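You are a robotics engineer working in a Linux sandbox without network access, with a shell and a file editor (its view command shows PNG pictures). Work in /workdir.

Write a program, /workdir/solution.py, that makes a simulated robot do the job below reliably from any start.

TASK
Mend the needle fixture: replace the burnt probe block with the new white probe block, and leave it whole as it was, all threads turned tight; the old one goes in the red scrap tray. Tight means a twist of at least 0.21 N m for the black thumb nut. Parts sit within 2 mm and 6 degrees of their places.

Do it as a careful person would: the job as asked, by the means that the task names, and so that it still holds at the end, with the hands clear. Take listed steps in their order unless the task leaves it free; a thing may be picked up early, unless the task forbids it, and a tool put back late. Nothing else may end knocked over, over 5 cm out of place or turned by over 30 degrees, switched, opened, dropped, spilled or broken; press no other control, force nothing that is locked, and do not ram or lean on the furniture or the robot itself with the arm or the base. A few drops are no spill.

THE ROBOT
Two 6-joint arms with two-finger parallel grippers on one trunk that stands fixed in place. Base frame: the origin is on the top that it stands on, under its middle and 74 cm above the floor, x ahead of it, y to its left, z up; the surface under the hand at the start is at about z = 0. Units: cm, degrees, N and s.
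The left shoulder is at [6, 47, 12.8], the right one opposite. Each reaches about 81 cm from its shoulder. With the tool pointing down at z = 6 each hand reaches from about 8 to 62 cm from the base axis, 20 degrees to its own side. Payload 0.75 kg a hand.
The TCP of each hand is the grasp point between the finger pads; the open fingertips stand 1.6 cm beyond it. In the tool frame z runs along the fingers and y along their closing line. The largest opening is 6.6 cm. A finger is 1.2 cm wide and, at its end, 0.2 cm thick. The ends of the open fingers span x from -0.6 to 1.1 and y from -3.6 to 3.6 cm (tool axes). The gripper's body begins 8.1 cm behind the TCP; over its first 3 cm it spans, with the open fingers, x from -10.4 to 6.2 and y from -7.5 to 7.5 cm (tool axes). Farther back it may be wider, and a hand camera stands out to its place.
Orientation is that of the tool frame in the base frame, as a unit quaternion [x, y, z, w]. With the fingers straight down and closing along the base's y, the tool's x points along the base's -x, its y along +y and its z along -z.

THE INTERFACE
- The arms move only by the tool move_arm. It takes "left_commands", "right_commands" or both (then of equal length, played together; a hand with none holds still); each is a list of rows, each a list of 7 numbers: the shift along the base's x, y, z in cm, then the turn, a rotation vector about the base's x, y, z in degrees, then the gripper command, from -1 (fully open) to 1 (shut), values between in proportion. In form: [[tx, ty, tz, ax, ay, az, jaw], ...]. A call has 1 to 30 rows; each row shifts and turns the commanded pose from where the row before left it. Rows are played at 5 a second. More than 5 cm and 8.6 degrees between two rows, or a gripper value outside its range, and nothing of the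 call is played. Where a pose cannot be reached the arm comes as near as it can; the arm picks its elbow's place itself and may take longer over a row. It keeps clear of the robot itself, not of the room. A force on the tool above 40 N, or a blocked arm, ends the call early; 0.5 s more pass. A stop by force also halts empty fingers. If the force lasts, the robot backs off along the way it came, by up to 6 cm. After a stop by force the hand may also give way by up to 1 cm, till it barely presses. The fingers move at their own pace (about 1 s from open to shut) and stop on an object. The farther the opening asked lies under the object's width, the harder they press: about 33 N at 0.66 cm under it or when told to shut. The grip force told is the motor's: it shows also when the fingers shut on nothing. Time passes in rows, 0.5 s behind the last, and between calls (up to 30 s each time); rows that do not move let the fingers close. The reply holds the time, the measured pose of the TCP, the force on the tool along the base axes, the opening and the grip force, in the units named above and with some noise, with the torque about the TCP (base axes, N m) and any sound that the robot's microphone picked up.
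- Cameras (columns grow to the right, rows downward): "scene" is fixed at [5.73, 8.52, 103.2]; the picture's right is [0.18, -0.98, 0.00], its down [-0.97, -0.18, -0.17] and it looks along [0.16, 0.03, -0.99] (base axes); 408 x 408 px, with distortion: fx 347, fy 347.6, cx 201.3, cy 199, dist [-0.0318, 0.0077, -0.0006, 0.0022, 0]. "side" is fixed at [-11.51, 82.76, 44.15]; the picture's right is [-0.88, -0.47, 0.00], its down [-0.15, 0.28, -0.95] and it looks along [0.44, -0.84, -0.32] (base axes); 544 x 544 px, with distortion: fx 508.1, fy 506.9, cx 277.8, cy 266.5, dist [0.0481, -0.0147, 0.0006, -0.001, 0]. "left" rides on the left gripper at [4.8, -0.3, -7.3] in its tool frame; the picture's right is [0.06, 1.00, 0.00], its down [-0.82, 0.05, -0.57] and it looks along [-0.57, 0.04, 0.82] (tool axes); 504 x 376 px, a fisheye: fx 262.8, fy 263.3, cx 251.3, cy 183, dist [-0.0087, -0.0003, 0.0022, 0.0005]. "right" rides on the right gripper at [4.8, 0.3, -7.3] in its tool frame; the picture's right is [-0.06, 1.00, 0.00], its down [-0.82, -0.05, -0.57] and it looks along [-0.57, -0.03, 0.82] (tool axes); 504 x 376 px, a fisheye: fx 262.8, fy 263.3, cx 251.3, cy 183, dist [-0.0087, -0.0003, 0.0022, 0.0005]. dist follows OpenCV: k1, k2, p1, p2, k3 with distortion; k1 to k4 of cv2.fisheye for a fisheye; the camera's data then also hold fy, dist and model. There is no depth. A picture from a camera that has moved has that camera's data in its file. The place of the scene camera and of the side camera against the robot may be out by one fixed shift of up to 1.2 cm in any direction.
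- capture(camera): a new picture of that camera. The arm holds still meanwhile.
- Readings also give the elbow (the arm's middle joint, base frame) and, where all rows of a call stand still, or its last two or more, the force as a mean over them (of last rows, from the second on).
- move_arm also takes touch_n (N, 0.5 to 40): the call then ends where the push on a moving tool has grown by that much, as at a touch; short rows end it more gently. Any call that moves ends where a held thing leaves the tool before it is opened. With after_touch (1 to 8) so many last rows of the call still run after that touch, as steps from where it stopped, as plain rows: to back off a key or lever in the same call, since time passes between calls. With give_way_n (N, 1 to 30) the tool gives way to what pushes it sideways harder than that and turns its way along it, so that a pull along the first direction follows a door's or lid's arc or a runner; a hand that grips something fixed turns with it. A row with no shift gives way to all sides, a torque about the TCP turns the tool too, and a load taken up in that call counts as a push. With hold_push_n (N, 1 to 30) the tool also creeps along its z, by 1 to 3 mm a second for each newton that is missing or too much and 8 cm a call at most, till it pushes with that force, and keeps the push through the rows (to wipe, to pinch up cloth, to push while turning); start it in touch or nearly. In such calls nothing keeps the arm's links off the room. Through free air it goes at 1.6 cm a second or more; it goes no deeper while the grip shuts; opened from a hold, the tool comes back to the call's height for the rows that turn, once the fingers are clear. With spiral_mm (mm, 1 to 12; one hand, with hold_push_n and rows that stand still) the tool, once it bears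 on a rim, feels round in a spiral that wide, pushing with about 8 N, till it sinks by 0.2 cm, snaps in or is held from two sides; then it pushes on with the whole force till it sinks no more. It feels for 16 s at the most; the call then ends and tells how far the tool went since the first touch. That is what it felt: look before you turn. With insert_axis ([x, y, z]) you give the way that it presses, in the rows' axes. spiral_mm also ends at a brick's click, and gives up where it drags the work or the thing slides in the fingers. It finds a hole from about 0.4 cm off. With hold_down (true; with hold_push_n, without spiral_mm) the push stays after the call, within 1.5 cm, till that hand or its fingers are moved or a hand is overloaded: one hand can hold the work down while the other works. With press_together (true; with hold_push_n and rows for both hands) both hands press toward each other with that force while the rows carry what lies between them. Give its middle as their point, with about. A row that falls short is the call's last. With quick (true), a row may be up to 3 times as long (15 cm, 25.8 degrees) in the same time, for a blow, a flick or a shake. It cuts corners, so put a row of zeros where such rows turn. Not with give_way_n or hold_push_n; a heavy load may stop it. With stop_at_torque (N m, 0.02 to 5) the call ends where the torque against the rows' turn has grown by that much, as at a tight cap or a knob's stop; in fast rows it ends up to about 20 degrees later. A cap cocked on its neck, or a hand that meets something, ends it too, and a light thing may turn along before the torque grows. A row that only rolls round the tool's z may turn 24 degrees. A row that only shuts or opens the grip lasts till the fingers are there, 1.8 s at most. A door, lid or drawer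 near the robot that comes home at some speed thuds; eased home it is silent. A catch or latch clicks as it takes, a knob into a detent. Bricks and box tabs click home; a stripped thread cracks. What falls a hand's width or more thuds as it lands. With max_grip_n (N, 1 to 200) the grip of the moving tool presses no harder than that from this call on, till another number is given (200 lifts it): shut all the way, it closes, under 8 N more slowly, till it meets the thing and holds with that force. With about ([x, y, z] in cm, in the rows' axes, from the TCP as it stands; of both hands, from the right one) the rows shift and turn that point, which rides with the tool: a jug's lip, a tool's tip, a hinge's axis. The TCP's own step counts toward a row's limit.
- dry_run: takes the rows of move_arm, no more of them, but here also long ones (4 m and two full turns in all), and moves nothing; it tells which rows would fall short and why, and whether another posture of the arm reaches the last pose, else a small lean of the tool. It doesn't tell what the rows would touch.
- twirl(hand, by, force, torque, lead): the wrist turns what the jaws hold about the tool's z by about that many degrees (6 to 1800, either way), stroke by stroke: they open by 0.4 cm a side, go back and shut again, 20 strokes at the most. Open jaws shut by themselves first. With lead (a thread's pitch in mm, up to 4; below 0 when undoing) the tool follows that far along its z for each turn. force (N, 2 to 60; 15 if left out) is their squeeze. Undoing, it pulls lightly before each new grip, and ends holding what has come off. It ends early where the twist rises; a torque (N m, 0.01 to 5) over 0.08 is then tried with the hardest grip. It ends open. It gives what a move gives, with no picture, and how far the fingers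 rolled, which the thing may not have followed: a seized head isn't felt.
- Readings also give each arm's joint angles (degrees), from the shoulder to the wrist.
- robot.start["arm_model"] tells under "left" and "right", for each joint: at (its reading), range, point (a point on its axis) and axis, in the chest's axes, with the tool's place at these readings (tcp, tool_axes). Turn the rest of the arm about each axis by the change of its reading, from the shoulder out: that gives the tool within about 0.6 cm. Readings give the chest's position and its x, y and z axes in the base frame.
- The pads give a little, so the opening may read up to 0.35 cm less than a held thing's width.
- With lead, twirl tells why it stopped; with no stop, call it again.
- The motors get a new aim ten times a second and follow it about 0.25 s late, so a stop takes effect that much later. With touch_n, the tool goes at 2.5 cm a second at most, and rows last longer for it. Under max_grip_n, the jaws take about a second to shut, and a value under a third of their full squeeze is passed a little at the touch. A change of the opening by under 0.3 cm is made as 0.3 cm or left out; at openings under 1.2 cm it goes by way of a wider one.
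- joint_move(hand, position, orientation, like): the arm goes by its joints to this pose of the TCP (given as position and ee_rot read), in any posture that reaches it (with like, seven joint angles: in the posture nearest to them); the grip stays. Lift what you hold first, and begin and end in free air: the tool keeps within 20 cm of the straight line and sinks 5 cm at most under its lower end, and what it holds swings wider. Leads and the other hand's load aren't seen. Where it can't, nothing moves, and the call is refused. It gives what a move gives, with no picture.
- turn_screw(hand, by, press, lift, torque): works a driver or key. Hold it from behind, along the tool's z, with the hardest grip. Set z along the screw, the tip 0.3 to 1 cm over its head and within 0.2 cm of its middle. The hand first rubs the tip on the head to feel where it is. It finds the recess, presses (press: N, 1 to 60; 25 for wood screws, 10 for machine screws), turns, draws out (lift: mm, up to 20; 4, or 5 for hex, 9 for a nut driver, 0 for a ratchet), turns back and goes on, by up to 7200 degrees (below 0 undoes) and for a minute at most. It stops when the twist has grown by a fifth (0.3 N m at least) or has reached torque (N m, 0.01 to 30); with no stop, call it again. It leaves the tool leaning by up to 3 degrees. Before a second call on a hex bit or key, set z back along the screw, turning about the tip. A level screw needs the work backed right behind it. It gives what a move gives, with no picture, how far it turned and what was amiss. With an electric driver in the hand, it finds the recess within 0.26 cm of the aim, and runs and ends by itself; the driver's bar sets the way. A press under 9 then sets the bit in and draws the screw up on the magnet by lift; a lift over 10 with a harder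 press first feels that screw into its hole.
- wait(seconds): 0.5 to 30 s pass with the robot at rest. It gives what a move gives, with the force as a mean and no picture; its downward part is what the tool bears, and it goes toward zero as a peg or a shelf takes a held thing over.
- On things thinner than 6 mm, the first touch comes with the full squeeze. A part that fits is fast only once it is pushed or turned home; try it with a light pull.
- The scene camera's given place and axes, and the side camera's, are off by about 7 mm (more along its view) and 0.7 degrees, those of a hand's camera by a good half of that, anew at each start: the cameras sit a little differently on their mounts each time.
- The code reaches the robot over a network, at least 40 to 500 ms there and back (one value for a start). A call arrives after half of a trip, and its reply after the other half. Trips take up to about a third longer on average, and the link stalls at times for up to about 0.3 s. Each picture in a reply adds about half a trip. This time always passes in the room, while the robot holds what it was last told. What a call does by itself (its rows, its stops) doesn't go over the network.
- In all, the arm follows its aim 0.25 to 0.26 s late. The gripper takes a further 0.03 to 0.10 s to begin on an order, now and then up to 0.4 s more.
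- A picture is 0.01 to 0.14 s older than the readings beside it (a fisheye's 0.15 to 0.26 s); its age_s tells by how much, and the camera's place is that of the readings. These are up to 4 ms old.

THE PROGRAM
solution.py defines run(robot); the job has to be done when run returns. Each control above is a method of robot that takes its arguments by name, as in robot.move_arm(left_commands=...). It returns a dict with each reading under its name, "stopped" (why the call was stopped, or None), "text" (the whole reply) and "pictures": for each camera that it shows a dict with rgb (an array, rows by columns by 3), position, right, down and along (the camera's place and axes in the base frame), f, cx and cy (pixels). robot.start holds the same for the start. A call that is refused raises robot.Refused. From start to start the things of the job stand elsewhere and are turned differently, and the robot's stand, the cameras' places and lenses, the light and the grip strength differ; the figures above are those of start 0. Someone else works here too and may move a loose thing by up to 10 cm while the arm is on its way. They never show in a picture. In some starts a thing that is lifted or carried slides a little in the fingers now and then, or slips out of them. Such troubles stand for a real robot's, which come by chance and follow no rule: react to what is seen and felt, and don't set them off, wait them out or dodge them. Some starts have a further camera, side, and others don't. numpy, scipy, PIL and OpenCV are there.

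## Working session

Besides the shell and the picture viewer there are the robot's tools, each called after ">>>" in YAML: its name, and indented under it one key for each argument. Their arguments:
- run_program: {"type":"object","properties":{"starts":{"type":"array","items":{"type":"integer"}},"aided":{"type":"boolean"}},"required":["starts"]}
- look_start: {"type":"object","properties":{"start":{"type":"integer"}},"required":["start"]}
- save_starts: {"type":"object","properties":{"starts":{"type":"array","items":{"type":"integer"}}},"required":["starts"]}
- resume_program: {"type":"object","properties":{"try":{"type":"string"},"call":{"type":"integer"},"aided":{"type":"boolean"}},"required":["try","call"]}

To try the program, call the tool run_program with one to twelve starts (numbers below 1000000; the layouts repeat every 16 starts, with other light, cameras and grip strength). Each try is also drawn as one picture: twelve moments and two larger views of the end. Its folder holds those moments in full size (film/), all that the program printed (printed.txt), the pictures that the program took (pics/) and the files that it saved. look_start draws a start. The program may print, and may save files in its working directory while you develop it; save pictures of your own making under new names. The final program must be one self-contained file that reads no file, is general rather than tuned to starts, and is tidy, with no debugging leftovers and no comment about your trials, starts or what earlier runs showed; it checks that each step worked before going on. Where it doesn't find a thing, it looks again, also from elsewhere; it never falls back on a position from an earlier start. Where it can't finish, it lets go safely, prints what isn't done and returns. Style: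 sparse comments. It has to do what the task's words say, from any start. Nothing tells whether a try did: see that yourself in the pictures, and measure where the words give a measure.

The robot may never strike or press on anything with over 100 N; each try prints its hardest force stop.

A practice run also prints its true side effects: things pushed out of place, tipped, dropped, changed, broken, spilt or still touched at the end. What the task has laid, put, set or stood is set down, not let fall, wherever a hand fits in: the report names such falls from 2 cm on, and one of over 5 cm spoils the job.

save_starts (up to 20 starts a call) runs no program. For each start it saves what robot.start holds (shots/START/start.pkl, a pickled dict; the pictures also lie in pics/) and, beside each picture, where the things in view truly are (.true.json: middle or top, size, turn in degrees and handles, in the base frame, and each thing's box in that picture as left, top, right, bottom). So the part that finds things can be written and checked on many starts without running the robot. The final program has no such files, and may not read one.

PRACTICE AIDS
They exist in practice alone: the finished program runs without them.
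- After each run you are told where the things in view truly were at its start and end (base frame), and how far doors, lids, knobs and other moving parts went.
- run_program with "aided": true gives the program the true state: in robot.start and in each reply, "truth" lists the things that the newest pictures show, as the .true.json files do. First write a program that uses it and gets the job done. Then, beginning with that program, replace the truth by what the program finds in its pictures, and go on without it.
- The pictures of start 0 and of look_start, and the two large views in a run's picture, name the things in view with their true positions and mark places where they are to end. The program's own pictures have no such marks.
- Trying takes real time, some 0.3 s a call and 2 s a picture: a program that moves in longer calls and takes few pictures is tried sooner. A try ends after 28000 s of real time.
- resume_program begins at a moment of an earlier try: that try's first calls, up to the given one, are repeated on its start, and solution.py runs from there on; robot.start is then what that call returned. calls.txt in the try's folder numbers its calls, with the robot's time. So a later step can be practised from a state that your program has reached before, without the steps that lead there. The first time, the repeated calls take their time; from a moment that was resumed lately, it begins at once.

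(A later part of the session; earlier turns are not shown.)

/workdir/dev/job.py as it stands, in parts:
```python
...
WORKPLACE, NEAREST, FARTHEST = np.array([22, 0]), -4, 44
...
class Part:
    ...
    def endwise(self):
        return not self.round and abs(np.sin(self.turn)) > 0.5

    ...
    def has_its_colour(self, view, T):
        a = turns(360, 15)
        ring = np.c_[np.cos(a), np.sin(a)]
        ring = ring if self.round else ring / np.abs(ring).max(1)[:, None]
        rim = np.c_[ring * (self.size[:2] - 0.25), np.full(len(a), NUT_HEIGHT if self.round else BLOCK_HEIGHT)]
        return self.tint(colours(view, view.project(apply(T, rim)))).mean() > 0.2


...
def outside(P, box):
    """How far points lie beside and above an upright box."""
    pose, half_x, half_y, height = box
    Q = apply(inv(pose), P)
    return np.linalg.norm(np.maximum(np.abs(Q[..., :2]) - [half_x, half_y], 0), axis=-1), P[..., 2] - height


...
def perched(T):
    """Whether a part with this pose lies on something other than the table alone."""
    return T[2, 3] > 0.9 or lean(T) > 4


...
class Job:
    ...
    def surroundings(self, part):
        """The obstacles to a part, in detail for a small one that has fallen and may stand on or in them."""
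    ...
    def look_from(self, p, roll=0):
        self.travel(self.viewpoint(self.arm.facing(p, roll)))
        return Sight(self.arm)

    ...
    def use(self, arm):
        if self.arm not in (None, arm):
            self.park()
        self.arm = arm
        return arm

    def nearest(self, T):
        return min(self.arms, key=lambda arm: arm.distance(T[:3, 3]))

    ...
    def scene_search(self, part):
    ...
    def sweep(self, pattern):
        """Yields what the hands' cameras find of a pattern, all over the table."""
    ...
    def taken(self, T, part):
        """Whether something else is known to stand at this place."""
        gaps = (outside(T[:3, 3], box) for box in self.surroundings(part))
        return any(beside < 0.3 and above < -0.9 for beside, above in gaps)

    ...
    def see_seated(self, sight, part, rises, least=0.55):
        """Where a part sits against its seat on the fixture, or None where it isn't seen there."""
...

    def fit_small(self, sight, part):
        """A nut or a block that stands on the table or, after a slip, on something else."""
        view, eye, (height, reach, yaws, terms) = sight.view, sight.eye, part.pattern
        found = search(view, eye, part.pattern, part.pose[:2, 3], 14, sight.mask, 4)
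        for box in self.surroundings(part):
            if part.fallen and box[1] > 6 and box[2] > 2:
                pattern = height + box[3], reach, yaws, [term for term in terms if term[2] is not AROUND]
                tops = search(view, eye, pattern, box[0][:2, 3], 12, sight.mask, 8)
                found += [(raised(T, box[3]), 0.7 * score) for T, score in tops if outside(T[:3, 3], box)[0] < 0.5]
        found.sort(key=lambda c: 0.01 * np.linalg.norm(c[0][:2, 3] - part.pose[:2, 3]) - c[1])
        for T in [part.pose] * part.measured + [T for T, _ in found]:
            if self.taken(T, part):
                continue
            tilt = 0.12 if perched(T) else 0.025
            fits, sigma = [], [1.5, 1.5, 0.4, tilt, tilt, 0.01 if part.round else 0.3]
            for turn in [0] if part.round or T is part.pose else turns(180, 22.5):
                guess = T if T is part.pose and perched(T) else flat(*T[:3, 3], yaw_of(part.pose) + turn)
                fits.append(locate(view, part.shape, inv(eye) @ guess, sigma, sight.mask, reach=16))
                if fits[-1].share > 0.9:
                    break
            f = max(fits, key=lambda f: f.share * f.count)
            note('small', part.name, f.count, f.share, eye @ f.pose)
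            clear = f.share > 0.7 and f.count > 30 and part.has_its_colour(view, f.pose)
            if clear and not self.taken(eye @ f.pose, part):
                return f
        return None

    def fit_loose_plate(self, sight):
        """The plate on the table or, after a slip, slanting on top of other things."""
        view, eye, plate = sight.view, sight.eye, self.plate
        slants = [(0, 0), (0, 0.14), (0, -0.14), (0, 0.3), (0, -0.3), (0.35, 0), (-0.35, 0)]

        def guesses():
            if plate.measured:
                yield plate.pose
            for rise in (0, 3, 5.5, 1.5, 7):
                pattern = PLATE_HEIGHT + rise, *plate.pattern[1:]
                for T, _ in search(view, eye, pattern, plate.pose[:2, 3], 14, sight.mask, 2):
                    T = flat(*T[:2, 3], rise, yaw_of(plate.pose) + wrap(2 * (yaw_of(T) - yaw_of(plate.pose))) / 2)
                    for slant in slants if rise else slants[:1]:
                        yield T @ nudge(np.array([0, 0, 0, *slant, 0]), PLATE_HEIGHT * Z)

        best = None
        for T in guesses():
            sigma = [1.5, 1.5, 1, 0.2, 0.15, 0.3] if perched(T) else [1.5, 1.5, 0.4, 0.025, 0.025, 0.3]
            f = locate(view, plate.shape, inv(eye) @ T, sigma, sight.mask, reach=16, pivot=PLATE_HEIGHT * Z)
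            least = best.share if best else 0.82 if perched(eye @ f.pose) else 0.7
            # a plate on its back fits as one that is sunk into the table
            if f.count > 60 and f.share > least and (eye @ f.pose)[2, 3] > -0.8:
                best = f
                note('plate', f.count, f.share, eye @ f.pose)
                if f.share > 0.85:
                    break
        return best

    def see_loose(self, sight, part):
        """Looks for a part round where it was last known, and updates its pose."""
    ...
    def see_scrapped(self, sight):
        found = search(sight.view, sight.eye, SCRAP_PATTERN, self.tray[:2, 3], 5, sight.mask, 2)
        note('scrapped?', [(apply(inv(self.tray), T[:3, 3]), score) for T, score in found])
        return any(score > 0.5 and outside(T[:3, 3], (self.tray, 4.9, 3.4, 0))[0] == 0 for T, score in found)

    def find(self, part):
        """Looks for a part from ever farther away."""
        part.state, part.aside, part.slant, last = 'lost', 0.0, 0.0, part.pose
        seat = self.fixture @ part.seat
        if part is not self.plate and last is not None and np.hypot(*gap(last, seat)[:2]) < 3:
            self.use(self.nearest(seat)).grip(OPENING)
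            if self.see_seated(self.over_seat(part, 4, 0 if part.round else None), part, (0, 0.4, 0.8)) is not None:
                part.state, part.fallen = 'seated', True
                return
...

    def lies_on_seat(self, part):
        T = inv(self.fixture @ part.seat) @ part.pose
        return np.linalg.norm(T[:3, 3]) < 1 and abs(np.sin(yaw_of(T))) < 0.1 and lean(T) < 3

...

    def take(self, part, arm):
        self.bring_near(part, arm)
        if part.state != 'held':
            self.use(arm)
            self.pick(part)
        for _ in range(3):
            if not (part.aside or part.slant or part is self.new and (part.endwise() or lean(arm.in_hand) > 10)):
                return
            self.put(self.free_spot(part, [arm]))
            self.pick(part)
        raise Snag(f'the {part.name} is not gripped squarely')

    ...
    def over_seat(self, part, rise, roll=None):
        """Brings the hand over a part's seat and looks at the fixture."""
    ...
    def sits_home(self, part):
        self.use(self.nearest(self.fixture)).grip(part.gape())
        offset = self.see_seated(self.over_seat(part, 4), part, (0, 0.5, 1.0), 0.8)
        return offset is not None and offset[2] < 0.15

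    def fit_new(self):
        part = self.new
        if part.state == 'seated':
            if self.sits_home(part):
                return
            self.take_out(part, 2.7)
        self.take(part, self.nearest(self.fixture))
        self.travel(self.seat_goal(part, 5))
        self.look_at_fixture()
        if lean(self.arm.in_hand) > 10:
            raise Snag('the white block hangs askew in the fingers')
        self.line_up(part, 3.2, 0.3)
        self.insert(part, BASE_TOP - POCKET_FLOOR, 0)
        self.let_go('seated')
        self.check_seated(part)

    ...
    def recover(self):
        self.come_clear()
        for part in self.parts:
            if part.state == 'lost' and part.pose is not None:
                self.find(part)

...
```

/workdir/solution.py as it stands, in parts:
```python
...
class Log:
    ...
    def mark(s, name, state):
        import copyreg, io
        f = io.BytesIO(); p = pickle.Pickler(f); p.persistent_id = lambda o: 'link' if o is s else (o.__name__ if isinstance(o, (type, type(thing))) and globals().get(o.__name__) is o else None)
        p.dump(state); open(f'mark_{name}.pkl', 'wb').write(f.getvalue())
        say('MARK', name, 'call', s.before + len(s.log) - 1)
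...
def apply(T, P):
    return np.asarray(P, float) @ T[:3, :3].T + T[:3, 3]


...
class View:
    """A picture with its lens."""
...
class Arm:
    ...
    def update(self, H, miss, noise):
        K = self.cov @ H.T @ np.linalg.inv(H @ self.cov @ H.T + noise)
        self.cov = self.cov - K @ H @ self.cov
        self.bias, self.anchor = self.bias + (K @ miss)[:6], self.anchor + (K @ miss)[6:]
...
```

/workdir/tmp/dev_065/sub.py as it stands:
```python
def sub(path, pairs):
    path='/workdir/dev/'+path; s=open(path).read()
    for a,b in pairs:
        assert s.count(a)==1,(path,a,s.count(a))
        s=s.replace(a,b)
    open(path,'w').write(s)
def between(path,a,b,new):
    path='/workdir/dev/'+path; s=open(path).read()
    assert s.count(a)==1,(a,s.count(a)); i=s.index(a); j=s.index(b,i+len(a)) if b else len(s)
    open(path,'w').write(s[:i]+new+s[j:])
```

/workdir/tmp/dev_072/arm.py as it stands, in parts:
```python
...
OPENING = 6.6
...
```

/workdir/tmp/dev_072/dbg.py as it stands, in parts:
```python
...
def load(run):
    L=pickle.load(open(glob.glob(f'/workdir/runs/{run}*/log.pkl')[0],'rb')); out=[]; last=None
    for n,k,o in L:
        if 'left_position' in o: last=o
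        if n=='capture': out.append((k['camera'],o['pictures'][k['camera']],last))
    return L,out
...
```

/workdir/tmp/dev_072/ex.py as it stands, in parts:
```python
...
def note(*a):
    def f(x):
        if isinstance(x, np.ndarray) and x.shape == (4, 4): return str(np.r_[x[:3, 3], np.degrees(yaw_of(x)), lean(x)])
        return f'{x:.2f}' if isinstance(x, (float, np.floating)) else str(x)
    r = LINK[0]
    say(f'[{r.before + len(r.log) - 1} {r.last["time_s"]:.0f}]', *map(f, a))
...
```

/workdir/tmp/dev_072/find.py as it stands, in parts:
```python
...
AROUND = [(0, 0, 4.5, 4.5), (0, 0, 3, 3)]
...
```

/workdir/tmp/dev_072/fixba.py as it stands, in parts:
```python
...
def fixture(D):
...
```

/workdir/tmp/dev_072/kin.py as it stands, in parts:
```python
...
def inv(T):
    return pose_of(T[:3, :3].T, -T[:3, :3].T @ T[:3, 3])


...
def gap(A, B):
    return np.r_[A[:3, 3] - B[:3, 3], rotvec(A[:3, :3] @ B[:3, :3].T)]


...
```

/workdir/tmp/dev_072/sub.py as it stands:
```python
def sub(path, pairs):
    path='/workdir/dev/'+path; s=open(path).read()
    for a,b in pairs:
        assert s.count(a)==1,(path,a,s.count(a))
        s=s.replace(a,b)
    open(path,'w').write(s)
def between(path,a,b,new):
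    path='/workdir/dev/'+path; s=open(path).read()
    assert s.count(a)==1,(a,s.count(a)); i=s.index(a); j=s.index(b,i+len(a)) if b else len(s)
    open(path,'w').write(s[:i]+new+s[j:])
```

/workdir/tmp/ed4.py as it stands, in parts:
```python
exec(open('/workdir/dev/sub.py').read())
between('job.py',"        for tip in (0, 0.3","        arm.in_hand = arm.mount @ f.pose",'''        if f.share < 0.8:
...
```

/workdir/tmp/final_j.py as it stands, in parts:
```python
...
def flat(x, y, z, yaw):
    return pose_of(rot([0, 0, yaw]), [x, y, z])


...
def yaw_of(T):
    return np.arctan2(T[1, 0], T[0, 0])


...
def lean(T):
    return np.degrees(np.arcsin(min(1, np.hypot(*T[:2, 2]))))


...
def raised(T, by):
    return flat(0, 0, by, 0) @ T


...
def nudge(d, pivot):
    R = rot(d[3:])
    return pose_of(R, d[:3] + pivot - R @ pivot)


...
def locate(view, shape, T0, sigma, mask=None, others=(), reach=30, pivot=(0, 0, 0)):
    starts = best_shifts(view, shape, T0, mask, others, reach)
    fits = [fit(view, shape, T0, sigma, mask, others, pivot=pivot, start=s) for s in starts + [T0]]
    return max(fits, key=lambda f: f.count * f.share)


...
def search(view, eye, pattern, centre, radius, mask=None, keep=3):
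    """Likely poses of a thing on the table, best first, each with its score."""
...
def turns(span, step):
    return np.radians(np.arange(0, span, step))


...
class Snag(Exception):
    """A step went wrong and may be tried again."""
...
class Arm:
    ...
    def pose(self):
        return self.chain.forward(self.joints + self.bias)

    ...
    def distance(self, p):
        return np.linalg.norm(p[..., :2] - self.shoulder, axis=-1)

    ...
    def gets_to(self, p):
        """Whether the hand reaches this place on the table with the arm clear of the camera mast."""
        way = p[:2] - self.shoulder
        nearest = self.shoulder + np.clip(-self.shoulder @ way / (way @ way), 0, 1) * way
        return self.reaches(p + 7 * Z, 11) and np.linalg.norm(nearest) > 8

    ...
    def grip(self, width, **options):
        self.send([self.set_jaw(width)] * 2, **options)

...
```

```bash
cd /workdir && awk '/DROPPED thumb/,0' runs/074_start0/notes.txt | grep -v "followed\|lift \|learn\|turned\|centre\|sink" | head -90 | cut -c1-150; grep -l "COCK = True" runs/*/solution.py | head -20
```

```text
[81 152] DROPPED thumb nut [ 3.99 -0.85] 1.85
[81 152] SNAG test slip
      truth needl[28.1, 20.5, 3.5]-90/0 white[20.7, 0.4, 2.1]-17/0 green[27.7, 20.5, 4.3]-90/0 black[26.4, 25.6, 6.6]-66/14 black[27.7, 11.7, 6.4]-90/
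[86 160] small thumb nut 51 0.75 [ 26.32  25.33   5.51 117.12   6.3 ]
[88 163] small thumb nut 43 0.63 [ 26.18  25.52   5.65 117.19   3.76]
[88 163] small thumb nut 43 0.63 [ 26.18  25.51   5.7  117.18   3.74]
[88 163] small thumb nut 38 0.56 [ 26.57   9.9    2.97 117.09   2.65]
[88 163] small thumb nut 25 0.37 [ 26.56  20.63   5.56 117.12   1.  ]
[88 163] SNAG the thumb nut is not where it was
      truth needl[28.1, 20.5, 3.5]-90/0 white[20.7, 0.4, 2.1]-17/0 green[27.7, 20.5, 4.3]-90/0 black[26.4, 25.6, 6.6]-66/14 black[27.7, 11.7, 6.4]-90/
[92 168] small thumb nut 55 0.81 [ 26.31  25.36   5.5  116.93   6.72]
[94 171] small thumb nut 50 0.74 [ 26.25  25.41   5.56 116.86   4.13]
[96 173] small thumb nut 42 0.62 [ 26.32  25.4    5.69 116.61   7.73]
[96 173] small thumb nut 44 0.65 [ 26.32  25.4    5.69 116.6    7.9 ]
[96 173] SNAG the thumb nut is not where it was
      truth needl[28.1, 20.5, 3.5]-90/0 white[20.7, 0.4, 2.1]-17/0 green[27.7, 20.5, 4.3]-90/0 black[26.4, 25.6, 6.6]-66/14 black[27.7, 11.7, 6.4]-90/
[100 178] small thumb nut 58 0.85 [ 26.32  25.33   5.37 116.65   7.12]
[102 181] small thumb nut 63 0.93 [ 26.29  25.39   5.28 116.86   6.94]
[104 185] small thumb nut 41 0.60 [ 26.33  25.4    5.56 116.85   1.77]
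[104 185] small thumb nut 47 0.69 [ 26.34  25.45   5.67 116.67   8.08]
[104 185] SNAG the thumb nut is not where it was
      truth needl[28.1, 20.5, 3.5]-90/0 white[20.7, 0.4, 2.1]-17/0 green[27.7, 20.5, 4.3]-90/0 black[26.4, 25.6, 6.6]-66/14 black[27.7, 11.7, 6.4]-90/
[108 189] small thumb nut 61 0.90 [ 26.31  25.35   5.39 116.65   7.1 ]
[110 192] small thumb nut 64 0.94 [ 26.25  25.31   5.22 116.75   5.51]
[112 195] small thumb nut 45 0.66 [ 26.2   25.43   5.34 116.16  13.21]
[112 195] small thumb nut 25 0.37 [ 28.58  25.52   5.55 116.73   2.17]
[112 195] small thumb nut 23 0.70 [ 27.09   8.71   3.07 116.75   0.84]
[112 195] small thumb nut 22 0.37 [ 28.41  20.66   5.58 116.74   1.88]
[112 195] small thumb nut 27 0.40 [ 33.51  16.45  -0.07 116.75   0.07]
[112 195] small thumb nut 20 0.43 [ 34.66  19.59   0.03 116.75   0.07]
[112 195] small thumb nut 27 0.43 [ 28.48  16.96   5.53 116.76   1.51]
[112 195] SNAG the thumb nut is not where it was
      truth needl[28.1, 20.5, 3.5]-90/0 white[20.7, 0.4, 2.1]-17/0 green[27.7, 20.5, 4.3]-90/0 black[26.4, 25.6, 6.6]-66/14 black[27.7, 11.7, 6.4]-90/
[116 202] small thumb nut 57 0.84 [ 26.33  25.36   5.44 116.59   6.23]
[118 204] small thumb nut 49 0.72 [ 26.22  25.44   5.53 116.54   3.33]
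[121 208] small thumb nut 48 0.71 [ 26.25  25.44   5.73 116.41   6.54]
[124 211] small thumb nut 48 0.71 [ 26.32  25.47   5.72 116.2    8.74]
[126 213] small thumb nut 63 0.93 [ 26.35  25.5    5.76 116.13  11.41]
[129 216] held 45 0.83 [ 0.01 -0.    0.01  0.    0.   -0.  ]
[130 216] spot thumb nut 1.77 [  9.   20.    0.  -17.7   0. ]
[132 220] held 47 0.87 [ 0.01 -0.01  0.01  0.    0.   -0.  ]
[132 220] red 0.00
[140 230] small thumb nut 68 1.00 [  9.15  19.86  -0.07 -17.62   0.7 ]
MARK 3 call 140
[140 230] ===== undo a nut
[143 238] see 185 1.00 [ 27.71  20.21  -0.02 -90.16   0.09] [0.02 0.01 0.03]
[145 240] see 155 0.99 [ 27.71  20.25  -0.03 -90.19   0.1 ] [0.02 0.01 0.03]
[146 240] see 147 0.94 [ 27.7   20.26  -0.02 -90.2    0.11] [0.02 0.01 0.03]
[146 240] seated 63 0.93 [-0.01  0.03  0.05 -0.    0.    0.  ]
[152 252] see 140 0.97 [ 27.91  20.22  -0.03 -91.57   0.12] [0.02 0.01 0.03]
[152 252] seated 56 0.82 [-0.02  0.02  0.12  0.   -0.   -0.  ]
[159 264] see 138 0.94 [ 27.89  20.27  -0.02 -91.45   0.11] [0.02 0.01 0.03]
[159 264] seated 54 0.79 [-0.03  0.01  0.23  0.   -0.    0.  ]
[167 279] see 140 0.94 [ 28.1   20.23   0.   -92.66   0.12] [0.02 0.01 0.03]
[167 279] seated 58 0.85 [-0.02  0.02  0.34  0.   -0.    0.  ]
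[173 290] see 136 0.93 [ 28.15  20.26  -0.   -92.88   0.09] [0.02 0.01 0.03]
[173 290] seated 63 0.93 [-0.03  0.02  0.46  0.   -0.    0.  ]
[179 302] see 139 0.93 [ 27.96  20.21  -0.01 -91.84   0.11] [0.02 0.01 0.03]
[179 302] seated 63 0.93 [-0.03  0.01  0.57  0.01 -0.    0.  ]
[185 314] see 150 0.99 [ 28.02  20.14  -0.04 -91.97   0.15] [0.02 0.01 0.03]
[185 314] seated 62 0.91 [-0.06  0.01  0.7   0.   -0.    0.  ]
[193 327] see 140 0.94 [ 27.98  20.23   0.02 -91.91   0.13] [0.02 0.01 0.03]
[193 327] seated 61 0.90 [-0.02  0.03  0.72  0.   -0.    0.  ]
[199 337] held 44 0.80 [ 0.   -0.    0.12  0.   -0.   -0.  ]
[200 337] spot thumb nut 3.21 [ 14.   13.    0.  157.9   0. ]
[203 348] held 55 1.00 [-0.02 -0.01  0.19 -0.   -0.   -0.  ]
[203 348] red 0.00
[211 358] small thumb nut 63 0.93 [ 13.98  13.01   0.03 158.14   0.51]
MARK 4 call 211
[214 363] see 211 1.00 [ 27.6   20.41  -0.01 -90.15   0.08] [0.02 0.01 0.02]
[216 366] see 177 1.00 [ 27.59  20.38  -0.01 -90.12   0.17] [0.02 0.01 0.01]
[220 370] see 141 1.00 [ 27.58  20.37  -0.01 -90.17   0.2 ] [0.02 0.01 0.01]
[229 381] held 181 0.88 [ 0.01  0.04 -0.03  0.01  0.16 -0.13]
[230 381] spot guide plate 26.43 [  4.   14.    0.  -45.2   0. ]
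[232 386] held 200 0.98 [ 0.01  0.04 -0.03  0.01  0.14 -0.16]
[232 386] red 0.00
[241 397] plate 207 0.92 [  4.05  14.25   0.01 -44.13   0.09]
MARK 5 call 241
[241 397] ===== scrap the burnt block
[244 402] see 226 0.96 [ 27.6   20.38  -0.02 -90.21   0.29] [0.02 0.01 0.02]
[246 405] see 201 0.99 [ 27.58  20.38  -0.04 -90.23   0.31] [0.01 0.01 0.01]
[251 410] see 191 0.98 [ 27.59  20.4   -0.01 -90.24   0.25] [0.01 0.01 0.01]
[258 418] held 78 0.96 [-0.01 -0.01  0.13 -0.   -0.   -0.  ]
[267 431] DROPPED burnt block [0.06 2.08] 4.88
[267 431] SNAG test slip
      truth needl[28.0, 20.5, 3.5]-90/0 white[20.7, 0.4, 2.1]-17/0 green[4.2, 14.4, 1.3]-44/0 black[9.3, 20.1, 0.8]-65/0 black[14.0, 13.2, 0.8]-2/0 bu
[273 436] see 277 0.93 [ 27.58  20.37  -0.01 -90.06   0.24] [0.02 0.01 0.02]
[275 438] see 271 0.99 [ 27.59  20.38   0.01 -90.16   0.32] [0.01 0.01 0.02]
[275 438] seated 80 0.71 [ 0.12 -0.03  0.29 -0.23 -0.02  0.04]
[278 441] see 287 0.95 [ 27.57  20.39   0.01 -90.21   0.29] [0.02 0.01 0.02]
runs/042_start181/solution.py
runs/042_start182/solution.py
runs/042_start183/solution.py
runs/042_start184/solution.py
runs/042_start185/solution.py
runs/042_start188/solution.py
runs/043_start182/solution.py
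runs/043_start186/solution.py
runs/043_start187/solution.py
runs/043_start189/solution.py
runs/043_start190/solution.py
runs/043_start191/solution.py
```

```bash
cd /workdir && grep -h -A12 "DROPPED [bw]" runs/04[23]_*/notes.txt | grep "seated\|truth" | cut -c1-260 | sed 's/needl.*green[^ ]* [^ ]* [^ ]*//' | cut -c1-150 | head -50; cat dev/dbg.py | head -40
```

```text
      truth  black[22.3, 15.1, 0.8]-105/0 black[30.0, -20.9, 0.8]-113/0 burnt[34.5, 1.2, 5.1]-97/0
      truth  black[22.3, 15.1, 0.8]-105/0 black[30.0, -20.9, 0.8]-113/0 burnt[34.5, 1.2, 5.1]-97/0
[268 421] seated 95 0.81 [ 0.38  0.7   0.94 -1.24  0.21  0.35]
      truth  black[22.3, 15.1, 0.8]-105/0 black[30.0, -20.9, 0.8]-113/0 burnt[15.8, -15.5, 2.5]-125/0
      truth  black[22.3, 15.1, 0.8]-105/0 black[30.0, -20.9, 0.8]-113/0 burnt[15.8, -15.5, 2.5]-125/0
[356 528] seated 86 0.76 [-0.02  0.    0.65 -0.49 -0.    0.04]
      truth  black[8.6, 19.9, 0.8]-120/0 black[26.3, 35.4, 0.8]-73/0 burnt[21.1, 13.1, 4.6]-103/38
      truth  black[8.6, 19.9, 0.8]-120/0 black[26.3, 35.4, 0.8]-73/0 burnt[21.1, 13.1, 4.6]-103/38
[257 433] seated 73 0.63 [ 0.04 -0.05  0.01 -0.23  0.02  0.3 ]
      truth  black[8.6, 19.9, 0.8]-120/0 black[26.3, 35.4, 0.8]-73/0 burnt[9.9, -14.0, 2.5]-176/0
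      truth  black[8.6, 19.9, 0.8]-120/0 black[26.3, 35.4, 0.8]-73/0 burnt[9.9, -14.0, 2.5]-176/0
[358 569] seated 80 0.69 [-0.07  0.03  0.7  -0.25  0.29  0.61]
      truth  black[22.4, 15.8, 0.8]-74/0 black[32.0, -21.2, 0.8]-85/0 burnt[36.8, 3.0, 5.1]-85/0
      truth  black[22.4, 15.8, 0.8]-74/0 black[32.0, -21.2, 0.8]-85/0 burnt[36.8, 3.0, 5.1]-85/0
[269 496] seated 111 0.95 [-0.4   0.58  0.99  0.18  0.07  0.32]
      truth  black[22.4, 15.8, 0.8]-74/0 black[32.0, -21.2, 0.8]-85/0 burnt[16.1, 1.0, 2.5]-105/0
      truth  black[22.4, 15.8, 0.8]-74/0 black[32.0, -21.2, 0.8]-85/0 burnt[16.1, 1.0, 2.5]-105/0
[332 585] seated 80 0.73 [-0.08 -0.44  0.72 -0.14  0.17 -0.04]
      truth  black[23.8, 28.0, 0.8]-63/0 black[20.8, 21.0, 0.8]-104/0 burnt[34.6, 15.4, 4.1]-102/42
      truth  black[23.8, 28.0, 0.8]-63/0 black[20.8, 21.0, 0.8]-104/0 burnt[34.6, 15.4, 4.1]-102/42
[223 384] seated 73 0.66 [ 0.06  0.5  -0.01 -0.02 -0.06 -0.06]
      truth  black[23.8, 28.0, 0.8]-63/0 black[20.8, 21.0, 0.8]-104/0 burnt[15.8, 8.5, 2.5]-86/0
      truth  black[23.8, 28.0, 0.8]-63/0 black[20.8, 21.0, 0.8]-104/0 burnt[15.8, 8.5, 2.5]-86/0
[284 465] seated 66 0.60 [ 0.04  0.04  0.6   0.39 -0.21 -0.03]
      truth  black[7.9, 16.1, 0.8]-29/0 black[28.1, 36.0, 0.8]-32/0 burnt[26.9, 15.1, 4.4]-56/22
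      truth  black[7.9, 16.1, 0.8]-29/0 black[28.1, 36.0, 0.8]-32/0 burnt[26.9, 15.1, 4.4]-56/22
[247 410] seated 82 0.71 [-0.33  0.02  0.49 -0.01 -0.44  0.43]
      truth  black[7.9, 16.1, 0.8]-29/0 black[28.1, 36.0, 0.8]-32/0 burnt[15.5, -12.9, 2.5]-51/0
      truth  black[7.9, 16.1, 0.8]-29/0 black[28.1, 36.0, 0.8]-32/0 burnt[15.5, -12.9, 2.5]-51/0
[327 518] seated 73 0.66 [ 0.09  0.03  0.44  0.26 -0.02  0.09]
      truth  black[28.9, 30.7, 0.8]-18/0 black[21.7, 26.2, 0.8]-82/0 burnt[37.6, 10.4, 4.3]-80/18
      truth  black[28.9, 30.7, 0.8]-18/0 black[21.7, 26.2, 0.8]-82/0 burnt[37.6, 10.4, 4.3]-80/18
[236 368] seated 76 0.67 [-0.05 -0.02  0.6   0.16  0.24  0.23]
      truth  black[28.9, 30.7, 0.8]-18/0 black[21.7, 26.2, 0.8]-82/0 burnt[19.6, 12.7, 2.5]-120/0
      truth  black[28.9, 30.7, 0.8]-18/0 black[21.7, 26.2, 0.8]-82/0 burnt[19.6, 12.7, 2.5]-120/0
[298 441] seated 90 0.77 [ 0.13  0.07 -0.26  0.05 -0.89 -0.02]
      truth  black[6.7, 17.7, 0.8]-88/0 black[26.4, 35.3, 0.8]-117/0 burnt[21.8, 13.6, 4.9]-115/15
      truth  black[6.7, 17.7, 0.8]-88/0 black[26.4, 35.3, 0.8]-117/0 burnt[21.8, 13.6, 4.9]-115/15
[240 421] seated 70 0.60 [-0.4  -0.03  0.02 -0.07  0.15 -0.68]
      truth  black[6.7, 17.7, 0.8]-88/0 black[26.4, 35.3, 0.8]-117/0 burnt[9.8, -14.1, 2.5]-176/0
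      truth  black[6.7, 17.7, 0.8]-88/0 black[26.4, 35.3, 0.8]-117/0 burnt[9.8, -14.1, 2.5]-176/0
[327 542] seated 87 0.74 [-0.14  0.03  0.05  0.54  0.06 -0.18]
      truth  black[30.7, 31.2, 0.8]-76/0 black[19.8, 14.2, 0.8]-94/0 burnt[35.4, 10.5, 4.4]-92/27
      truth  black[30.7, 31.2, 0.8]-76/0 black[19.8, 14.2, 0.8]-94/0 burnt[35.4, 10.5, 4.4]-92/27
[227 390] seated 83 0.72 [-0.78  0.05  0.87  0.01  0.66 -0.31]
      truth  black[30.7, 31.2, 0.8]-76/0 black[19.8, 14.2, 0.8]-94/0 burnt[26.7, -16.1, 2.5]-99/0
      truth  black[30.7, 31.2, 0.8]-76/0 black[19.8, 14.2, 0.8]-94/0 burnt[26.7, -16.1, 2.5]-99/0
[338 542] seated 65 0.57 [ 0.25 -0.01  0.09  0.43  0.07 -0.12]
      truth  black[17.4, 22.1, 0.8]-65/0 black[13.3, 13.1, 0.8]-47/0 burnt[32.8, 22.9, 4.0]-120/51
      truth  black[17.4, 22.1, 0.8]-65/0 black[13.3, 13.1, 0.8]-47/0 burnt[32.8, 22.9, 4.0]-120/51
import cv2,sys,glob,json,os
np=__import__('numpy')
for _f in ('base','kin','vis'): exec(open(f'/workdir/dev/{_f}.py').read())
np.set_printoptions(precision=2,suppress=True,linewidth=200)
def reading(o, h):
    return pose_of(Rot.from_quat(o[h + '_ee_rot']).as_matrix(), o[h + '_position'])
def load(run):
    L=pickle.load(open(glob.glob(f'/workdir/runs/{run}*/log.pkl')[0],'rb')); out=[]; last=None
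    for n,k,o in L:
        if 'left_position' in o: last=o
        if n=='capture': out.append((k['camera'],o['pictures'][k['camera']],last))
    return L,out
def draw(view,items,f=3,crop=None,g=.8,mask=None):
    im=((view.rgb[...,::-1]/255)**g*255).astype(np.uint8)
    im=cv2.resize(im,None,fx=f,fy=f,interpolation=cv2.INTER_CUBIC)
    if mask is not None:
        cs,_=cv2.findContours(cv2.resize(mask,None,fx=f,fy=f),cv2.RETR_LIST,cv2.CHAIN_APPROX_NONE); cv2.drawContours(im,cs,-1,(255,255,0),1)
    for shape,T,*rest in items:
        E,uv,n=seen_edges(view,shape,T,*rest)
        if not len(E): continue
        off,st=find_steps(view,E,uv,n,2)
        for p,o,s in zip(uv,off,st):
            q=((p+.5)*f-.5)
            cv2.circle(im,(int(q[0]*16),int(q[1]*16)),20,(255,0,255) if abs(o)<1 and s>3 else (0,0,255),-1,cv2.LINE_AA,4)
    if crop: im=im[int(crop[1]*f):int(crop[3]*f),int(crop[0]*f):int(crop[2]*f)]
    return im
def grid(ims,n):
    h=max(i.shape[0] for i in ims); w=max(i.shape[1] for i in ims)
    ims=[cv2.copyMakeBorder(i,0,h-i.shape[0],0,w-i.shape[1],0) for i in ims]
    ims+= [0*ims[0]]*(-len(ims)%n)
    return np.vstack([np.hstack(ims[i:i+n]) for i in range(0,len(ims),n)])
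def deg(g):
    g=np.array(g,float); g[...,3:]*=57.296; return g
class Fixed(Shape):
    def __init__(s,sh):
        t=sh.table(); s.t=np.c_[t[:,:17],np.arange(len(t))]; s.boxes=sh.boxes
    def table(s): return s.t
def refine_dims(make,D,free,obs,sig,iters=4,reach=(5,3,2,2,2,2)):
    """obs: dicts with v,m,f (Fit), optional others"""
    D={k:v+(1e-3*np.sin(i*7.7+1) if k in free else 0) for i,(k,v) in enumerate(D.items())}
```

```bash
cd /workdir && python3 - <<'E'
exec(open('/workdir/dev/sub.py').read())
between('job.py','    def fit_small(self, sight, part):','    def fit_loose_plate(','''    def fit_small(self, sight, part):
        """A nut or a block that stands on the table or, after a slip, on something else."""
        view, eye, (height, reach, yaws, terms) = sight.view, sight.eye, part.pattern
        found = search(view, eye, part.pattern, part.pose[:2, 3], 14, sight.mask, 4)
        for box in self.surroundings(part):
            if part.fallen and box[1] > 6 and box[2] > 2:
                pattern = height + box[3], reach, yaws, [term for term in terms if term[2] is not AROUND]
                tops = search(view, eye, pattern, box[0][:2, 3], 12, sight.mask, 8)
                found += [(raised(T, box[3]), 0.7 * score) for T, score in tops if outside(T[:3, 3], box)[0] < 0.5]
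        found.sort(key=lambda c: 0.01 * np.linalg.norm(c[0][:2, 3] - part.pose[:2, 3]) - c[1])

        def best_of(guesses, tilt):
            fits, sigma = [], [1.5, 1.5, 0.4, tilt, tilt, 0.01 if part.round else 0.3]
            for guess in guesses:
                fits.append(locate(view, part.shape, inv(eye) @ guess, sigma, sight.mask, reach=16, pivot=Z))
                if fits[-1].share > 0.9:
                    break
            return max(fits, key=lambda f: f.share * f.count)

        for T in [part.pose] * part.measured + [T for T, _ in found]:
            if self.taken(T, part):
                continue
            spins = [0] if part.round or T is part.pose else turns(180, 22.5)
            f = best_of([flat(*T[:2, 3], T[2, 3] * perched(T), yaw_of(part.pose) + a) for a in spins], 0.025)
            if perched(T) and 0.4 < f.share < 0.9:
                tips = [nudge(0.25 * np.r_[0, 0, 0, np.cos(a), np.sin(a), 0], Z) for a in turns(360, 60)]
                f = max(f, best_of([eye @ f.pose @ tip for tip in tips], 0.15), key=lambda f: f.share * f.count)
            note('small', part.name, f.count, f.share, eye @ f.pose)
            clear = f.share > 0.7 and f.count > 30 and part.has_its_colour(view, f.pose)
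            if clear and lean(eye @ f.pose) < 27 and not self.taken(eye @ f.pose, part):
                return f
        return None

''')
between('job.py','    def find(self, part):','    def lies_on_seat(','''    def fell_home(self, part, least):
        """Whether a block has slipped into its pocket, or a nut onto its stud."""
        seat = self.fixture @ part.seat
        if part is self.plate or np.hypot(*gap(part.pose, seat)[:2]) > 6:
            return False
        self.use(self.nearest(seat)).grip(OPENING)
        sight = self.over_seat(part, 4, 0 if part.round else None)
        offset = self.see_seated(sight, part, (0, 0.4, 0.8), least)
        if offset is None or np.hypot(*offset[:2]) > 4 * (1 - least):
            return False
        if part.has_its_colour(sight.view, inv(sight.eye) @ self.fixture @ part.seat @ flat(*offset, 0)):
            part.state, part.fallen = 'seated', True
        return part.state == 'seated'

    def look_for(self, part, poses, rolls=(0,)):
        last = part.pose
        for T, roll in ((T, roll) for T in poses for roll in rolls):
            if not NEAREST < T[0, 3] < FARTHEST or self.nearest(T).distance(T[:3, 3]) < 12:
                continue
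            self.use(self.arm if self.arm and self.arm.gets_to(T[:3, 3]) else self.nearest(T))
            ahead = min(T[0, 3], self.fixture[0, 3] + 5)
            sight = self.look_from([ahead, T[1, 3], 18 if part is self.plate else 15], roll)
            if part is self.old and outside(T[:3, 3], (self.tray, 6.5, 5, 0))[0] < 4 and self.see_scrapped(sight):
                part.state = 'scrapped'
                return True
            part.pose, part.measured = T, False
            if self.see_loose(sight, part):
                if part is self.plate and self.lies_on_seat(part):
                    part.state = 'seated'
                return True
            part.pose = last
        return False

    def find(self, part):
        """Looks for a part from ever farther away."""
        part.state, part.aside, part.slant = 'lost', 0.0, 0.0
        if part.pose is not None:
            if self.fell_home(part, 0.9) or self.look_for(part, [part.pose], (0, 120, -120)):
                return
            if self.fell_home(part, 0.55):
                return
        swept = (T for T in self.sweep(part.pattern) if part is self.plate or not self.taken(T, part))
        if not (self.look_for(part, self.scene_search(part)[:3]) or self.look_for(part, swept)):
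            raise Snag(f'the {part.name} is not to be seen')

''')
sub('job.py',[
('''            if part.state == 'lost' and part.pose is not None:
''','''            if part.pose is not None and (part.state == 'lost' or part.state == 'seated' and part.fallen):
'''),
('''        return offset is not None and offset[2] < 0.15
''','''        part.fallen = offset is None or offset[2] > 0.15
        return not part.fallen
'''),
('''    def take(self, part, arm):''','''    def held_squarely(self, part):
        """Whether the grip lets the part go onto its seat; the fingertips must stay out of the pocket."""
        in_hand = self.arm.in_hand
        awry = part.endwise() or lean(in_hand) > 10 or inv(in_hand)[2, 3] < part.hold - 0.4
        return not (part.aside or part.slant or part is self.new and awry)

    def take(self, part, arm):'''),
('''            if not (part.aside or part.slant or part is self.new and (part.endwise() or lean(arm.in_hand) > 10)):
''','''            if self.held_squarely(part):
'''),
('''        if lean(self.arm.in_hand) > 10:
''','''        if not self.held_squarely(part):
'''),
])
E
grep -h "held " runs/0[5-7]*/notes.txt | awk '{gsub(/[][]/," "); print $8}' | sort -n | awk '{a[NR]=$1} END{print NR, a[1],a[2],a[3],a[5],a[10],a[20],a[int(NR/2)],a[NR-10],a[NR]}'; grep -h "held " runs/0[5-7]*/notes.txt | head -3
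```

```text
955 -1.3 -1.29 -1.28 -1.28 -1.27 -1.27 -0. 0.61 0.73
[40 72] held 80 0.99 [-0.16 -0.    0.19 -0.   -3.12  0.01]
[42 75] held 78 0.96 [-0.17 -0.01  0.2  -0.   -3.12 -0.  ]
[32 75] held 64 0.90 [-0.1  -0.   -0.01  0.   -0.    0.01]
```

```bash
cd /workdir && grep "\] held " runs/0[3-7]*/notes.txt | awk '{gsub(/[][]/," "); if ($9 < -0.25) print $1,$9}' | awk '{c[$1]++; if(!($1 in m)||$2<m[$1]) m[$1]=$2} END{for(k in c) print k,c[k],m[k]}' | sort; grep "\] held " runs/0[3-7]*/notes.txt | wc -l
cat > tmp/smalls.py <<'E'
# replays runs with their own code and keeps every fit_small call on a fallen part, with the truth
import sys, os, glob, pickle, copy, importlib.util, numpy as np
class Done(Exception): pass
class Fake:
    Refused = KeyError
    def __init__(s, L): s.L, s.i, s.start = L, 1, L[0][2]
    def __getattr__(s, name):
        if name.startswith('__'): raise AttributeError(name)
        def f(**k):
            if s.i >= len(s.L): raise Done
            n, _, o = s.L[s.i]; assert n == name, (n, name, s.i); s.i += 1
            return o
        return f
os.makedirs('/workdir/tmp/rp', exist_ok=True); os.chdir('/workdir/tmp/rp')
for d in sys.argv[1:]:
    L = pickle.load(open(f'/workdir/runs/{d}/log.pkl', 'rb'))
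    g = {'__name__': 'x'}; exec(open(f'/workdir/runs/{d}/solution.py').read(), g)
    g['Log'].save = lambda s: None; g['Log'].mark = lambda *a: None; g['print'] = lambda *a: None
    out, fake, plain = [], Fake(L), g['Job'].fit_small
    def spy(self, sight, part):
        if part.fallen:
            o = L[fake.i - 1][2]
            out.append(dict(run=d, call=fake.i - 1, pic=o['pictures'][sight.arm.hand], mask=sight.mask, eye=sight.eye, truth=o.get('truth'),
                fixture=self.fixture, tray=self.tray, k=self.parts.index(part),
                parts=[{k: copy.copy(getattr(p, k)) for k in ('state', 'pose', 'measured', 'fallen')} for p in self.parts]))
        return plain(self, sight, part)
    g['Job'].fit_small = spy
    try: g['run'](fake)
    except (Done, AssertionError) as e: print(d, repr(e))
    print(d, len(out), fake.i, len(L))
    pickle.dump(out, open(f'/workdir/tmp/small_{d}.pkl', 'wb'))
E
(python3 tmp/smalls.py 074_start0 074_start1 074_start2 & python3 tmp/smalls.py 074_start3 074_start4 074_start5; wait)
```

```text
runs/030_start113/notes.txt: 3 -0.31
runs/030_start117/notes.txt: 2 -0.56
runs/032_start0/notes.txt: 2 -0.28
runs/032_start5/notes.txt: 2 -0.26
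runs/032_start6/notes.txt: 1 -0.31
runs/033_start146/notes.txt: 1 -0.27
runs/034_start148/notes.txt: 3 -0.29
runs/034_start153/notes.txt: 1 -0.26
runs/034_start158/notes.txt: 2 -0.28
runs/037_start165/notes.txt: 2 -0.29
runs/038_start173/notes.txt: 1 -0.27
runs/039_start172/notes.txt: 24 -0.76
runs/039_start178/notes.txt: 3 -0.65
runs/042_start181/notes.txt: 8 -0.82
runs/042_start182/notes.txt: 3 -0.29
runs/042_start183/notes.txt: 2 -1.03
runs/042_start188/notes.txt: 11 -0.7
runs/043_start182/notes.txt: 4 -0.87
runs/043_start186/notes.txt: 4 -0.87
runs/043_start189/notes.txt: 2 -0.57
runs/043_start190/notes.txt: 4 -0.74
runs/043_start191/notes.txt: 14 -1.19
runs/044_start192/notes.txt: 2 -0.36
runs/044_start200/notes.txt: 3 -0.4
runs/047_start219/notes.txt: 4 -0.33
runs/048_start227/notes.txt: 2 -0.31
runs/048_start230/notes.txt: 2 -0.4
runs/060_start314/notes.txt: 4 -0.41
runs/064_start4/notes.txt: 5 -0.29
runs/068_start10/notes.txt: 2 -0.36
runs/070_start10/notes.txt: 2 -0.51
runs/070_start4/notes.txt: 4 -0.26
runs/070_start7/notes.txt: 2 -0.33
runs/074_start1/notes.txt: 2 -0.61
runs/074_start2/notes.txt: 2 -0.3
runs/074_start3/notes.txt: 2 -0.32
runs/074_start4/notes.txt: 51 -1.3
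4109
074_start0 16 348 348
074_start1 12 633 633
074_start2 16 450 450
074_start3 4 317 317
074_start4 15 665 665
074_start5 22 613 613
```

```bash
cd /workdir && sed -i 's/inv(in_hand)\[2, 3\] < part.hold - 0.4/inv(in_hand)[2, 3] < part.hold - 0.6/' dev/job.py && ./mk.sh && cat > tmp/smalltest.py <<'E'
import sys, glob, pickle, time
g = {'__name__': 'x'}; exec(open('/workdir/solution.py').read(), g); globals().update({k: v for k, v in g.items() if k != '__name__'})
g['note'] = lambda *a: None
class S: pass
lk = S(); lk.start = lk.last = pickle.load(open('/workdir/shots/0/start.pkl', 'rb'))
names = ['black thumb nut'] * 2 + ['', 'burnt probe block', 'white probe block']
for fn in sys.argv[1:]:
    for d in pickle.load(open(f'/workdir/tmp/small_{fn}.pkl', 'rb')):
        job = Job(lk); job.fixture, job.tray = d['fixture'], d['tray']
        for p, q in zip(job.parts, d['parts']): vars(p).update(q)
        s = S(); s.view, s.eye, s.mask = View(d['pic']), d['eye'], d['mask']
        part = job.parts[d['k']]; t = time.time()
        f = job.fit_small(s, part)
        fx = [t for t in d['truth'] if t['name'] == 'needle fixture' and 'centre' in t]
        off = (apply(job.fixture, [0, 0.3, 0])[:2] - fx[0]['centre'][:2]) if fx else np.zeros(2)
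        tr = [(np.array(t['centre']) + np.r_[off, 0], t['tilt']) for t in d['truth'] if t['name'] == names[d['k']] and 'centre' in t]
        tr.sort(key=lambda t: np.linalg.norm(t[0][:2] - part.pose[:2, 3]))
        if f:
            T = s.eye @ f.pose; c = apply(T, [0, 0, 0.8 if part.round else 2.1])
            print(fn, d['call'], part.name, part.measured, f'{f.share:.2f}', f.count, 'lean', round(lean(T)), 'err', (c - tr[0][0]) if tr else None, 'true tilt', tr and tr[0][1], 'z', tr and tr[0][0][2], f'{time.time()-t:.1f}s')
        else: print(fn, d['call'], part.name, part.measured, 'NONE', tr[:1], f'{time.time()-t:.1f}s')
E
(python3 tmp/smalltest.py 074_start0 074_start1 074_start2 > tmp/o1.txt & python3 tmp/smalltest.py 074_start3 074_start4 074_start5 > tmp/o2.txt; wait); cat tmp/o1.txt tmp/o2.txt | sed 's/074_start//; s/thumb //; s/true //'
```

```text
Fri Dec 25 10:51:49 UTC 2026
0 86 nut False 0.78 53 lean 10 err [ 0.35 -0.05 -0.33] tilt 14 z 6.6 0.4s
0 88 nut True NONE [(array([25.91, 25.39,  6.6 ]), 14)] 1.0s
0 92 nut False 0.82 56 lean 12 err [ 0.36 -0.02 -0.38] tilt 14 z 6.6 0.4s
0 94 nut True 0.71 48 lean 0 err [ 0.29  0.05 -0.27] tilt 14 z 6.6 0.4s
0 96 nut True 0.88 60 lean 16 err [ 0.34  0.03 -0.12] tilt 14 z 6.6 0.4s
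0 100 nut False 0.85 58 lean 10 err [ 0.33 -0.04 -0.44] tilt 14 z 6.6 0.4s
0 102 nut True 0.94 64 lean 0 err [ 0.23 -0.02 -0.51] tilt 14 z 6.6 0.2s
0 104 nut True 0.91 62 lean 16 err [ 0.36  0.01 -0.16] tilt 14 z 6.6 0.3s
0 108 nut False 0.88 60 lean 14 err [ 0.26 -0.11 -0.35] tilt 14 z 6.6 0.4s
0 110 nut True 0.93 63 lean 5 err [ 0.24 -0.06 -0.7 ] tilt 14 z 6.6 0.4s
0 112 nut True 0.82 56 lean 17 err [ 0.36  0.07 -0.05] tilt 14 z 6.6 0.5s
0 116 nut False 0.87 59 lean 12 err [ 0.37 -0.01 -0.33] tilt 14 z 6.6 0.5s
0 118 nut True 0.71 48 lean 16 err [ 0.32 -0.01 -0.22] tilt 14 z 6.6 0.6s
0 121 nut True 0.87 59 lean 16 err [ 0.33  0.   -0.09] tilt 14 z 6.6 0.6s
0 124 nut True 0.78 53 lean 14 err [ 0.32  0.08 -0.09] tilt 14 z 6.6 0.6s
0 126 nut True 0.96 65 lean 12 err [ 0.28  0.08 -0.08] tilt 14 z 6.6 0.4s
1 115 nut False 0.96 65 lean 1 err [-0.01 -0.04 -0.06] tilt 0 z 6.4 0.2s
1 117 nut True 0.94 64 lean 0 err [-0.06 -0.01 -0.07] tilt 0 z 6.4 0.2s
1 119 nut True 0.93 63 lean 1 err [-0.02 -0.01  0.01] tilt 0 z 6.4 0.2s
1 121 nut True 0.93 63 lean 1 err [-0.01 -0.01  0.02] tilt 0 z 6.4 0.2s
1 265 burnt block False 0.87 112 lean 5 err [ 0.07 -0.25 -0.49] tilt 0 z 5.1 1.1s
1 268 burnt block True 0.97 112 lean 0 err [ 0.06 -0.04 -0.08] tilt 0 z 5.1 0.2s
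1 270 burnt block True 0.99 114 lean 1 err [ 0.09 -0.09 -0.07] tilt 0 z 5.1 0.2s
1 273 burnt block True 0.97 112 lean 1 err [ 0.08 -0.12 -0.02] tilt 0 z 5.1 0.2s
1 478 nut False 0.93 63 lean 0 err [ 0.05 -0.01 -0.06] tilt 0 z 6.7 0.2s
1 480 nut True 0.93 63 lean 0 err [ 0.07  0.03 -0.06] tilt 0 z 6.7 0.2s
1 482 nut True 0.91 62 lean 1 err [ 0.13  0.05 -0.01] tilt 0 z 6.7 0.2s
1 484 nut True 0.91 62 lean 1 err [0.12 0.09 0.02] tilt 0 z 6.7 0.2s
2 111 nut False 0.96 65 lean 14 err [ 0.28 -0.14 -0.25] tilt 15 z 6.6 0.3s
2 113 nut True 0.96 65 lean 1 err [ 0.17 -0.21 -0.49] tilt 15 z 6.6 0.2s
2 115 nut True 0.85 58 lean 17 err [ 0.34 -0.02 -0.02] tilt 15 z 6.6 0.4s
2 121 nut True NONE [(array([30.06,  8.46,  6.6 ]), 15)] 0.4s
2 125 nut False 0.92 44 lean 10 err [ 0.24 -0.16 -0.05] tilt 15 z 6.6 0.3s
2 128 nut True 1.00 68 lean 0 err [ 0.15 -0.2  -0.42] tilt 15 z 6.6 0.2s
2 131 nut True 0.81 55 lean 17 err [ 0.34 -0.02 -0.04] tilt 15 z 6.6 0.4s
2 135 nut False 0.88 60 lean 13 err [ 0.23 -0.21 -0.37] tilt 15 z 6.6 0.5s
2 137 nut True 0.96 65 lean 0 err [ 0.19 -0.2  -0.52] tilt 15 z 6.6 0.2s
2 139 nut True 0.81 55 lean 17 err [ 0.36  0.06 -0.21] tilt 15 z 6.6 0.6s
2 142 nut True 0.82 56 lean 15 err [ 0.27 -0.05  0.03] tilt 15 z 6.6 0.6s
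2 144 nut True 0.76 52 lean 15 err [ 0.28 -0.13  0.11] tilt 15 z 6.6 0.6s
2 289 burnt block False 0.98 112 lean 1 err [-0.07 -0.13 -0.12] tilt 0 z 5.1 0.2s
2 292 burnt block True 0.99 115 lean 0 err [ 0.01 -0.12 -0.01] tilt 0 z 5.1 0.2s
2 294 burnt block True 0.93 108 lean 1 err [ 0.02 -0.05  0.01] tilt 0 z 5.1 0.2s
2 297 burnt block True 0.94 109 lean 1 err [ 0.04 -0.04  0.03] tilt 0 z 5.1 0.2s
3 109 nut False 0.90 61 lean 12 err [ 0.55 -0.03 -0.07] tilt 0 z 6.7 0.4s
3 111 nut True 1.00 68 lean 10 err [ 0.5  -0.01 -0.27] tilt 0 z 6.7 0.3s
3 113 nut True 0.84 57 lean 5 err [ 0.49  0.06 -0.04] tilt 0 z 6.7 0.4s
3 115 nut True 0.82 56 lean 3 err [ 0.49  0.06 -0.03] tilt 0 z 6.7 0.4s
4 112 nut False 0.91 62 lean 15 err [-0.03 -0.04 -0.01] tilt 22 z 6.6 0.3s
4 114 nut True 0.91 62 lean 12 err [-0.01 -0.05 -0.32] tilt 22 z 6.6 0.3s
4 116 nut True 0.91 62 lean 18 err [-0.04 -0.04  0.04] tilt 22 z 6.6 0.3s
4 118 nut True 0.82 56 lean 17 err [-0.02 -0.11  0.03] tilt 22 z 6.6 0.4s
4 122 nut False 0.88 60 lean 16 err [ 0.02 -0.15 -0.26] tilt 22 z 6.6 0.4s
4 124 nut True 0.91 62 lean 15 err [-0.04  0.01 -0.2 ] tilt 22 z 6.6 0.4s
4 126 nut True 0.91 62 lean 20 err [-0.03 -0.06  0.04] tilt 22 z 6.6 0.4s
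4 130 nut False 0.94 64 lean 14 err [-0.02 -0.13 -0.25] tilt 22 z 6.6 0.4s
4 132 nut True 0.91 62 lean 11 err [-0.12 -0.06 -0.12] tilt 22 z 6.6 0.3s
4 135 nut True 0.90 61 lean 19 err [ 0.04 -0.07  0.05] tilt 22 z 6.6 0.5s
4 137 nut True 0.79 54 lean 17 err [-0.01 -0.03  0.06] tilt 22 z 6.6 0.5s
4 286 burnt block False 0.94 109 lean 0 err [ 0.17  0.   -0.07] tilt 0 z 5.1 0.2s
4 289 burnt block True 0.93 109 lean 0 err [ 0.17 -0.   -0.2 ] tilt 0 z 5.1 0.2s
4 291 burnt block True 0.92 106 lean 0 err [ 0.15 -0.06 -0.22] tilt 0 z 5.1 0.2s
4 294 burnt block True 0.87 101 lean 1 err [ 0.11 -0.03 -0.01] tilt 0 z 5.1 0.5s
5 119 nut False 0.81 55 lean 14 err [-0.08  0.17 -0.16] tilt 15 z 6.6 0.6s
5 121 nut True 0.78 53 lean 13 err [-0.09  0.11 -0.13] tilt 15 z 6.6 0.5s
5 124 nut True 0.78 53 lean 17 err [-0.03  0.11 -0.11] tilt 15 z 6.6 0.4s
5 133 nut False 0.91 62 lean 16 err [ 0.08  0.01 -0.19] tilt 15 z 6.6 0.3s
5 136 nut True 0.85 58 lean 16 err [ 0.11 -0.11 -0.26] tilt 15 z 6.6 0.4s
5 140 nut True 0.87 59 lean 13 err [ 0.16  0.   -0.1 ] tilt 15 z 6.6 0.5s
5 142 nut True 0.85 58 lean 13 err [ 0.12  0.02 -0.02] tilt 15 z 6.6 0.5s
5 289 burnt block False 0.92 124 lean 0 err [ 0.05  0.04 -0.  ] tilt 0 z 5.1 0.3s
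5 293 burnt block True 0.95 110 lean 0 err [ 0.12 -0.17  0.15] tilt 0 z 5.1 0.3s
5 298 burnt block True 0.84 97 lean 7 err [ 0.09 -0.2   0.01] tilt 0 z 5.1 0.7s
5 302 burnt block True 0.84 96 lean 1 err [ 0.13 -0.07 -0.08] tilt 0 z 5.1 0.5s
5 351 white block False NONE [(array([35.56,  0.28,  5.1 ]), 0)] 0.9s
5 353 white block False 0.98 108 lean 1 err [-0.01 -0.06  0.01] tilt 0 z 5.1 0.2s
5 356 white block True 0.93 102 lean 12 err [ 0.03  0.09 -0.36] tilt 0 z 5.1 0.3s
5 361 white block True 0.84 99 lean 1 err [ 0.1   0.03 -0.06] tilt 0 z 5.1 0.5s
5 365 white block True 0.90 99 lean 11 err [ 0.   -0.53 -0.06] tilt 0 z 5.1 0.6s
5 367 white block True 0.84 98 lean 0 err [ 0.09 -0.04  0.04] tilt 0 z 5.1 0.7s
5 371 white block True 0.91 105 lean 0 err [ 0.12 -0.   -0.01] tilt 0 z 5.1 0.2s
5 454 nut False 0.88 60 lean 15 err [ 0.05 -0.02 -0.25] tilt 19 z 6.6 0.5s
5 456 nut True 0.88 60 lean 14 err [ 0.02 -0.07 -0.52] tilt 19 z 6.6 0.6s
5 460 nut True 0.88 60 lean 18 err [ 0.08  0.12 -0.05] tilt 19 z 6.6 0.4s
5 463 nut True 0.88 60 lean 15 err [ 0.06  0.12 -0.03] tilt 19 z 6.6 0.5s
```

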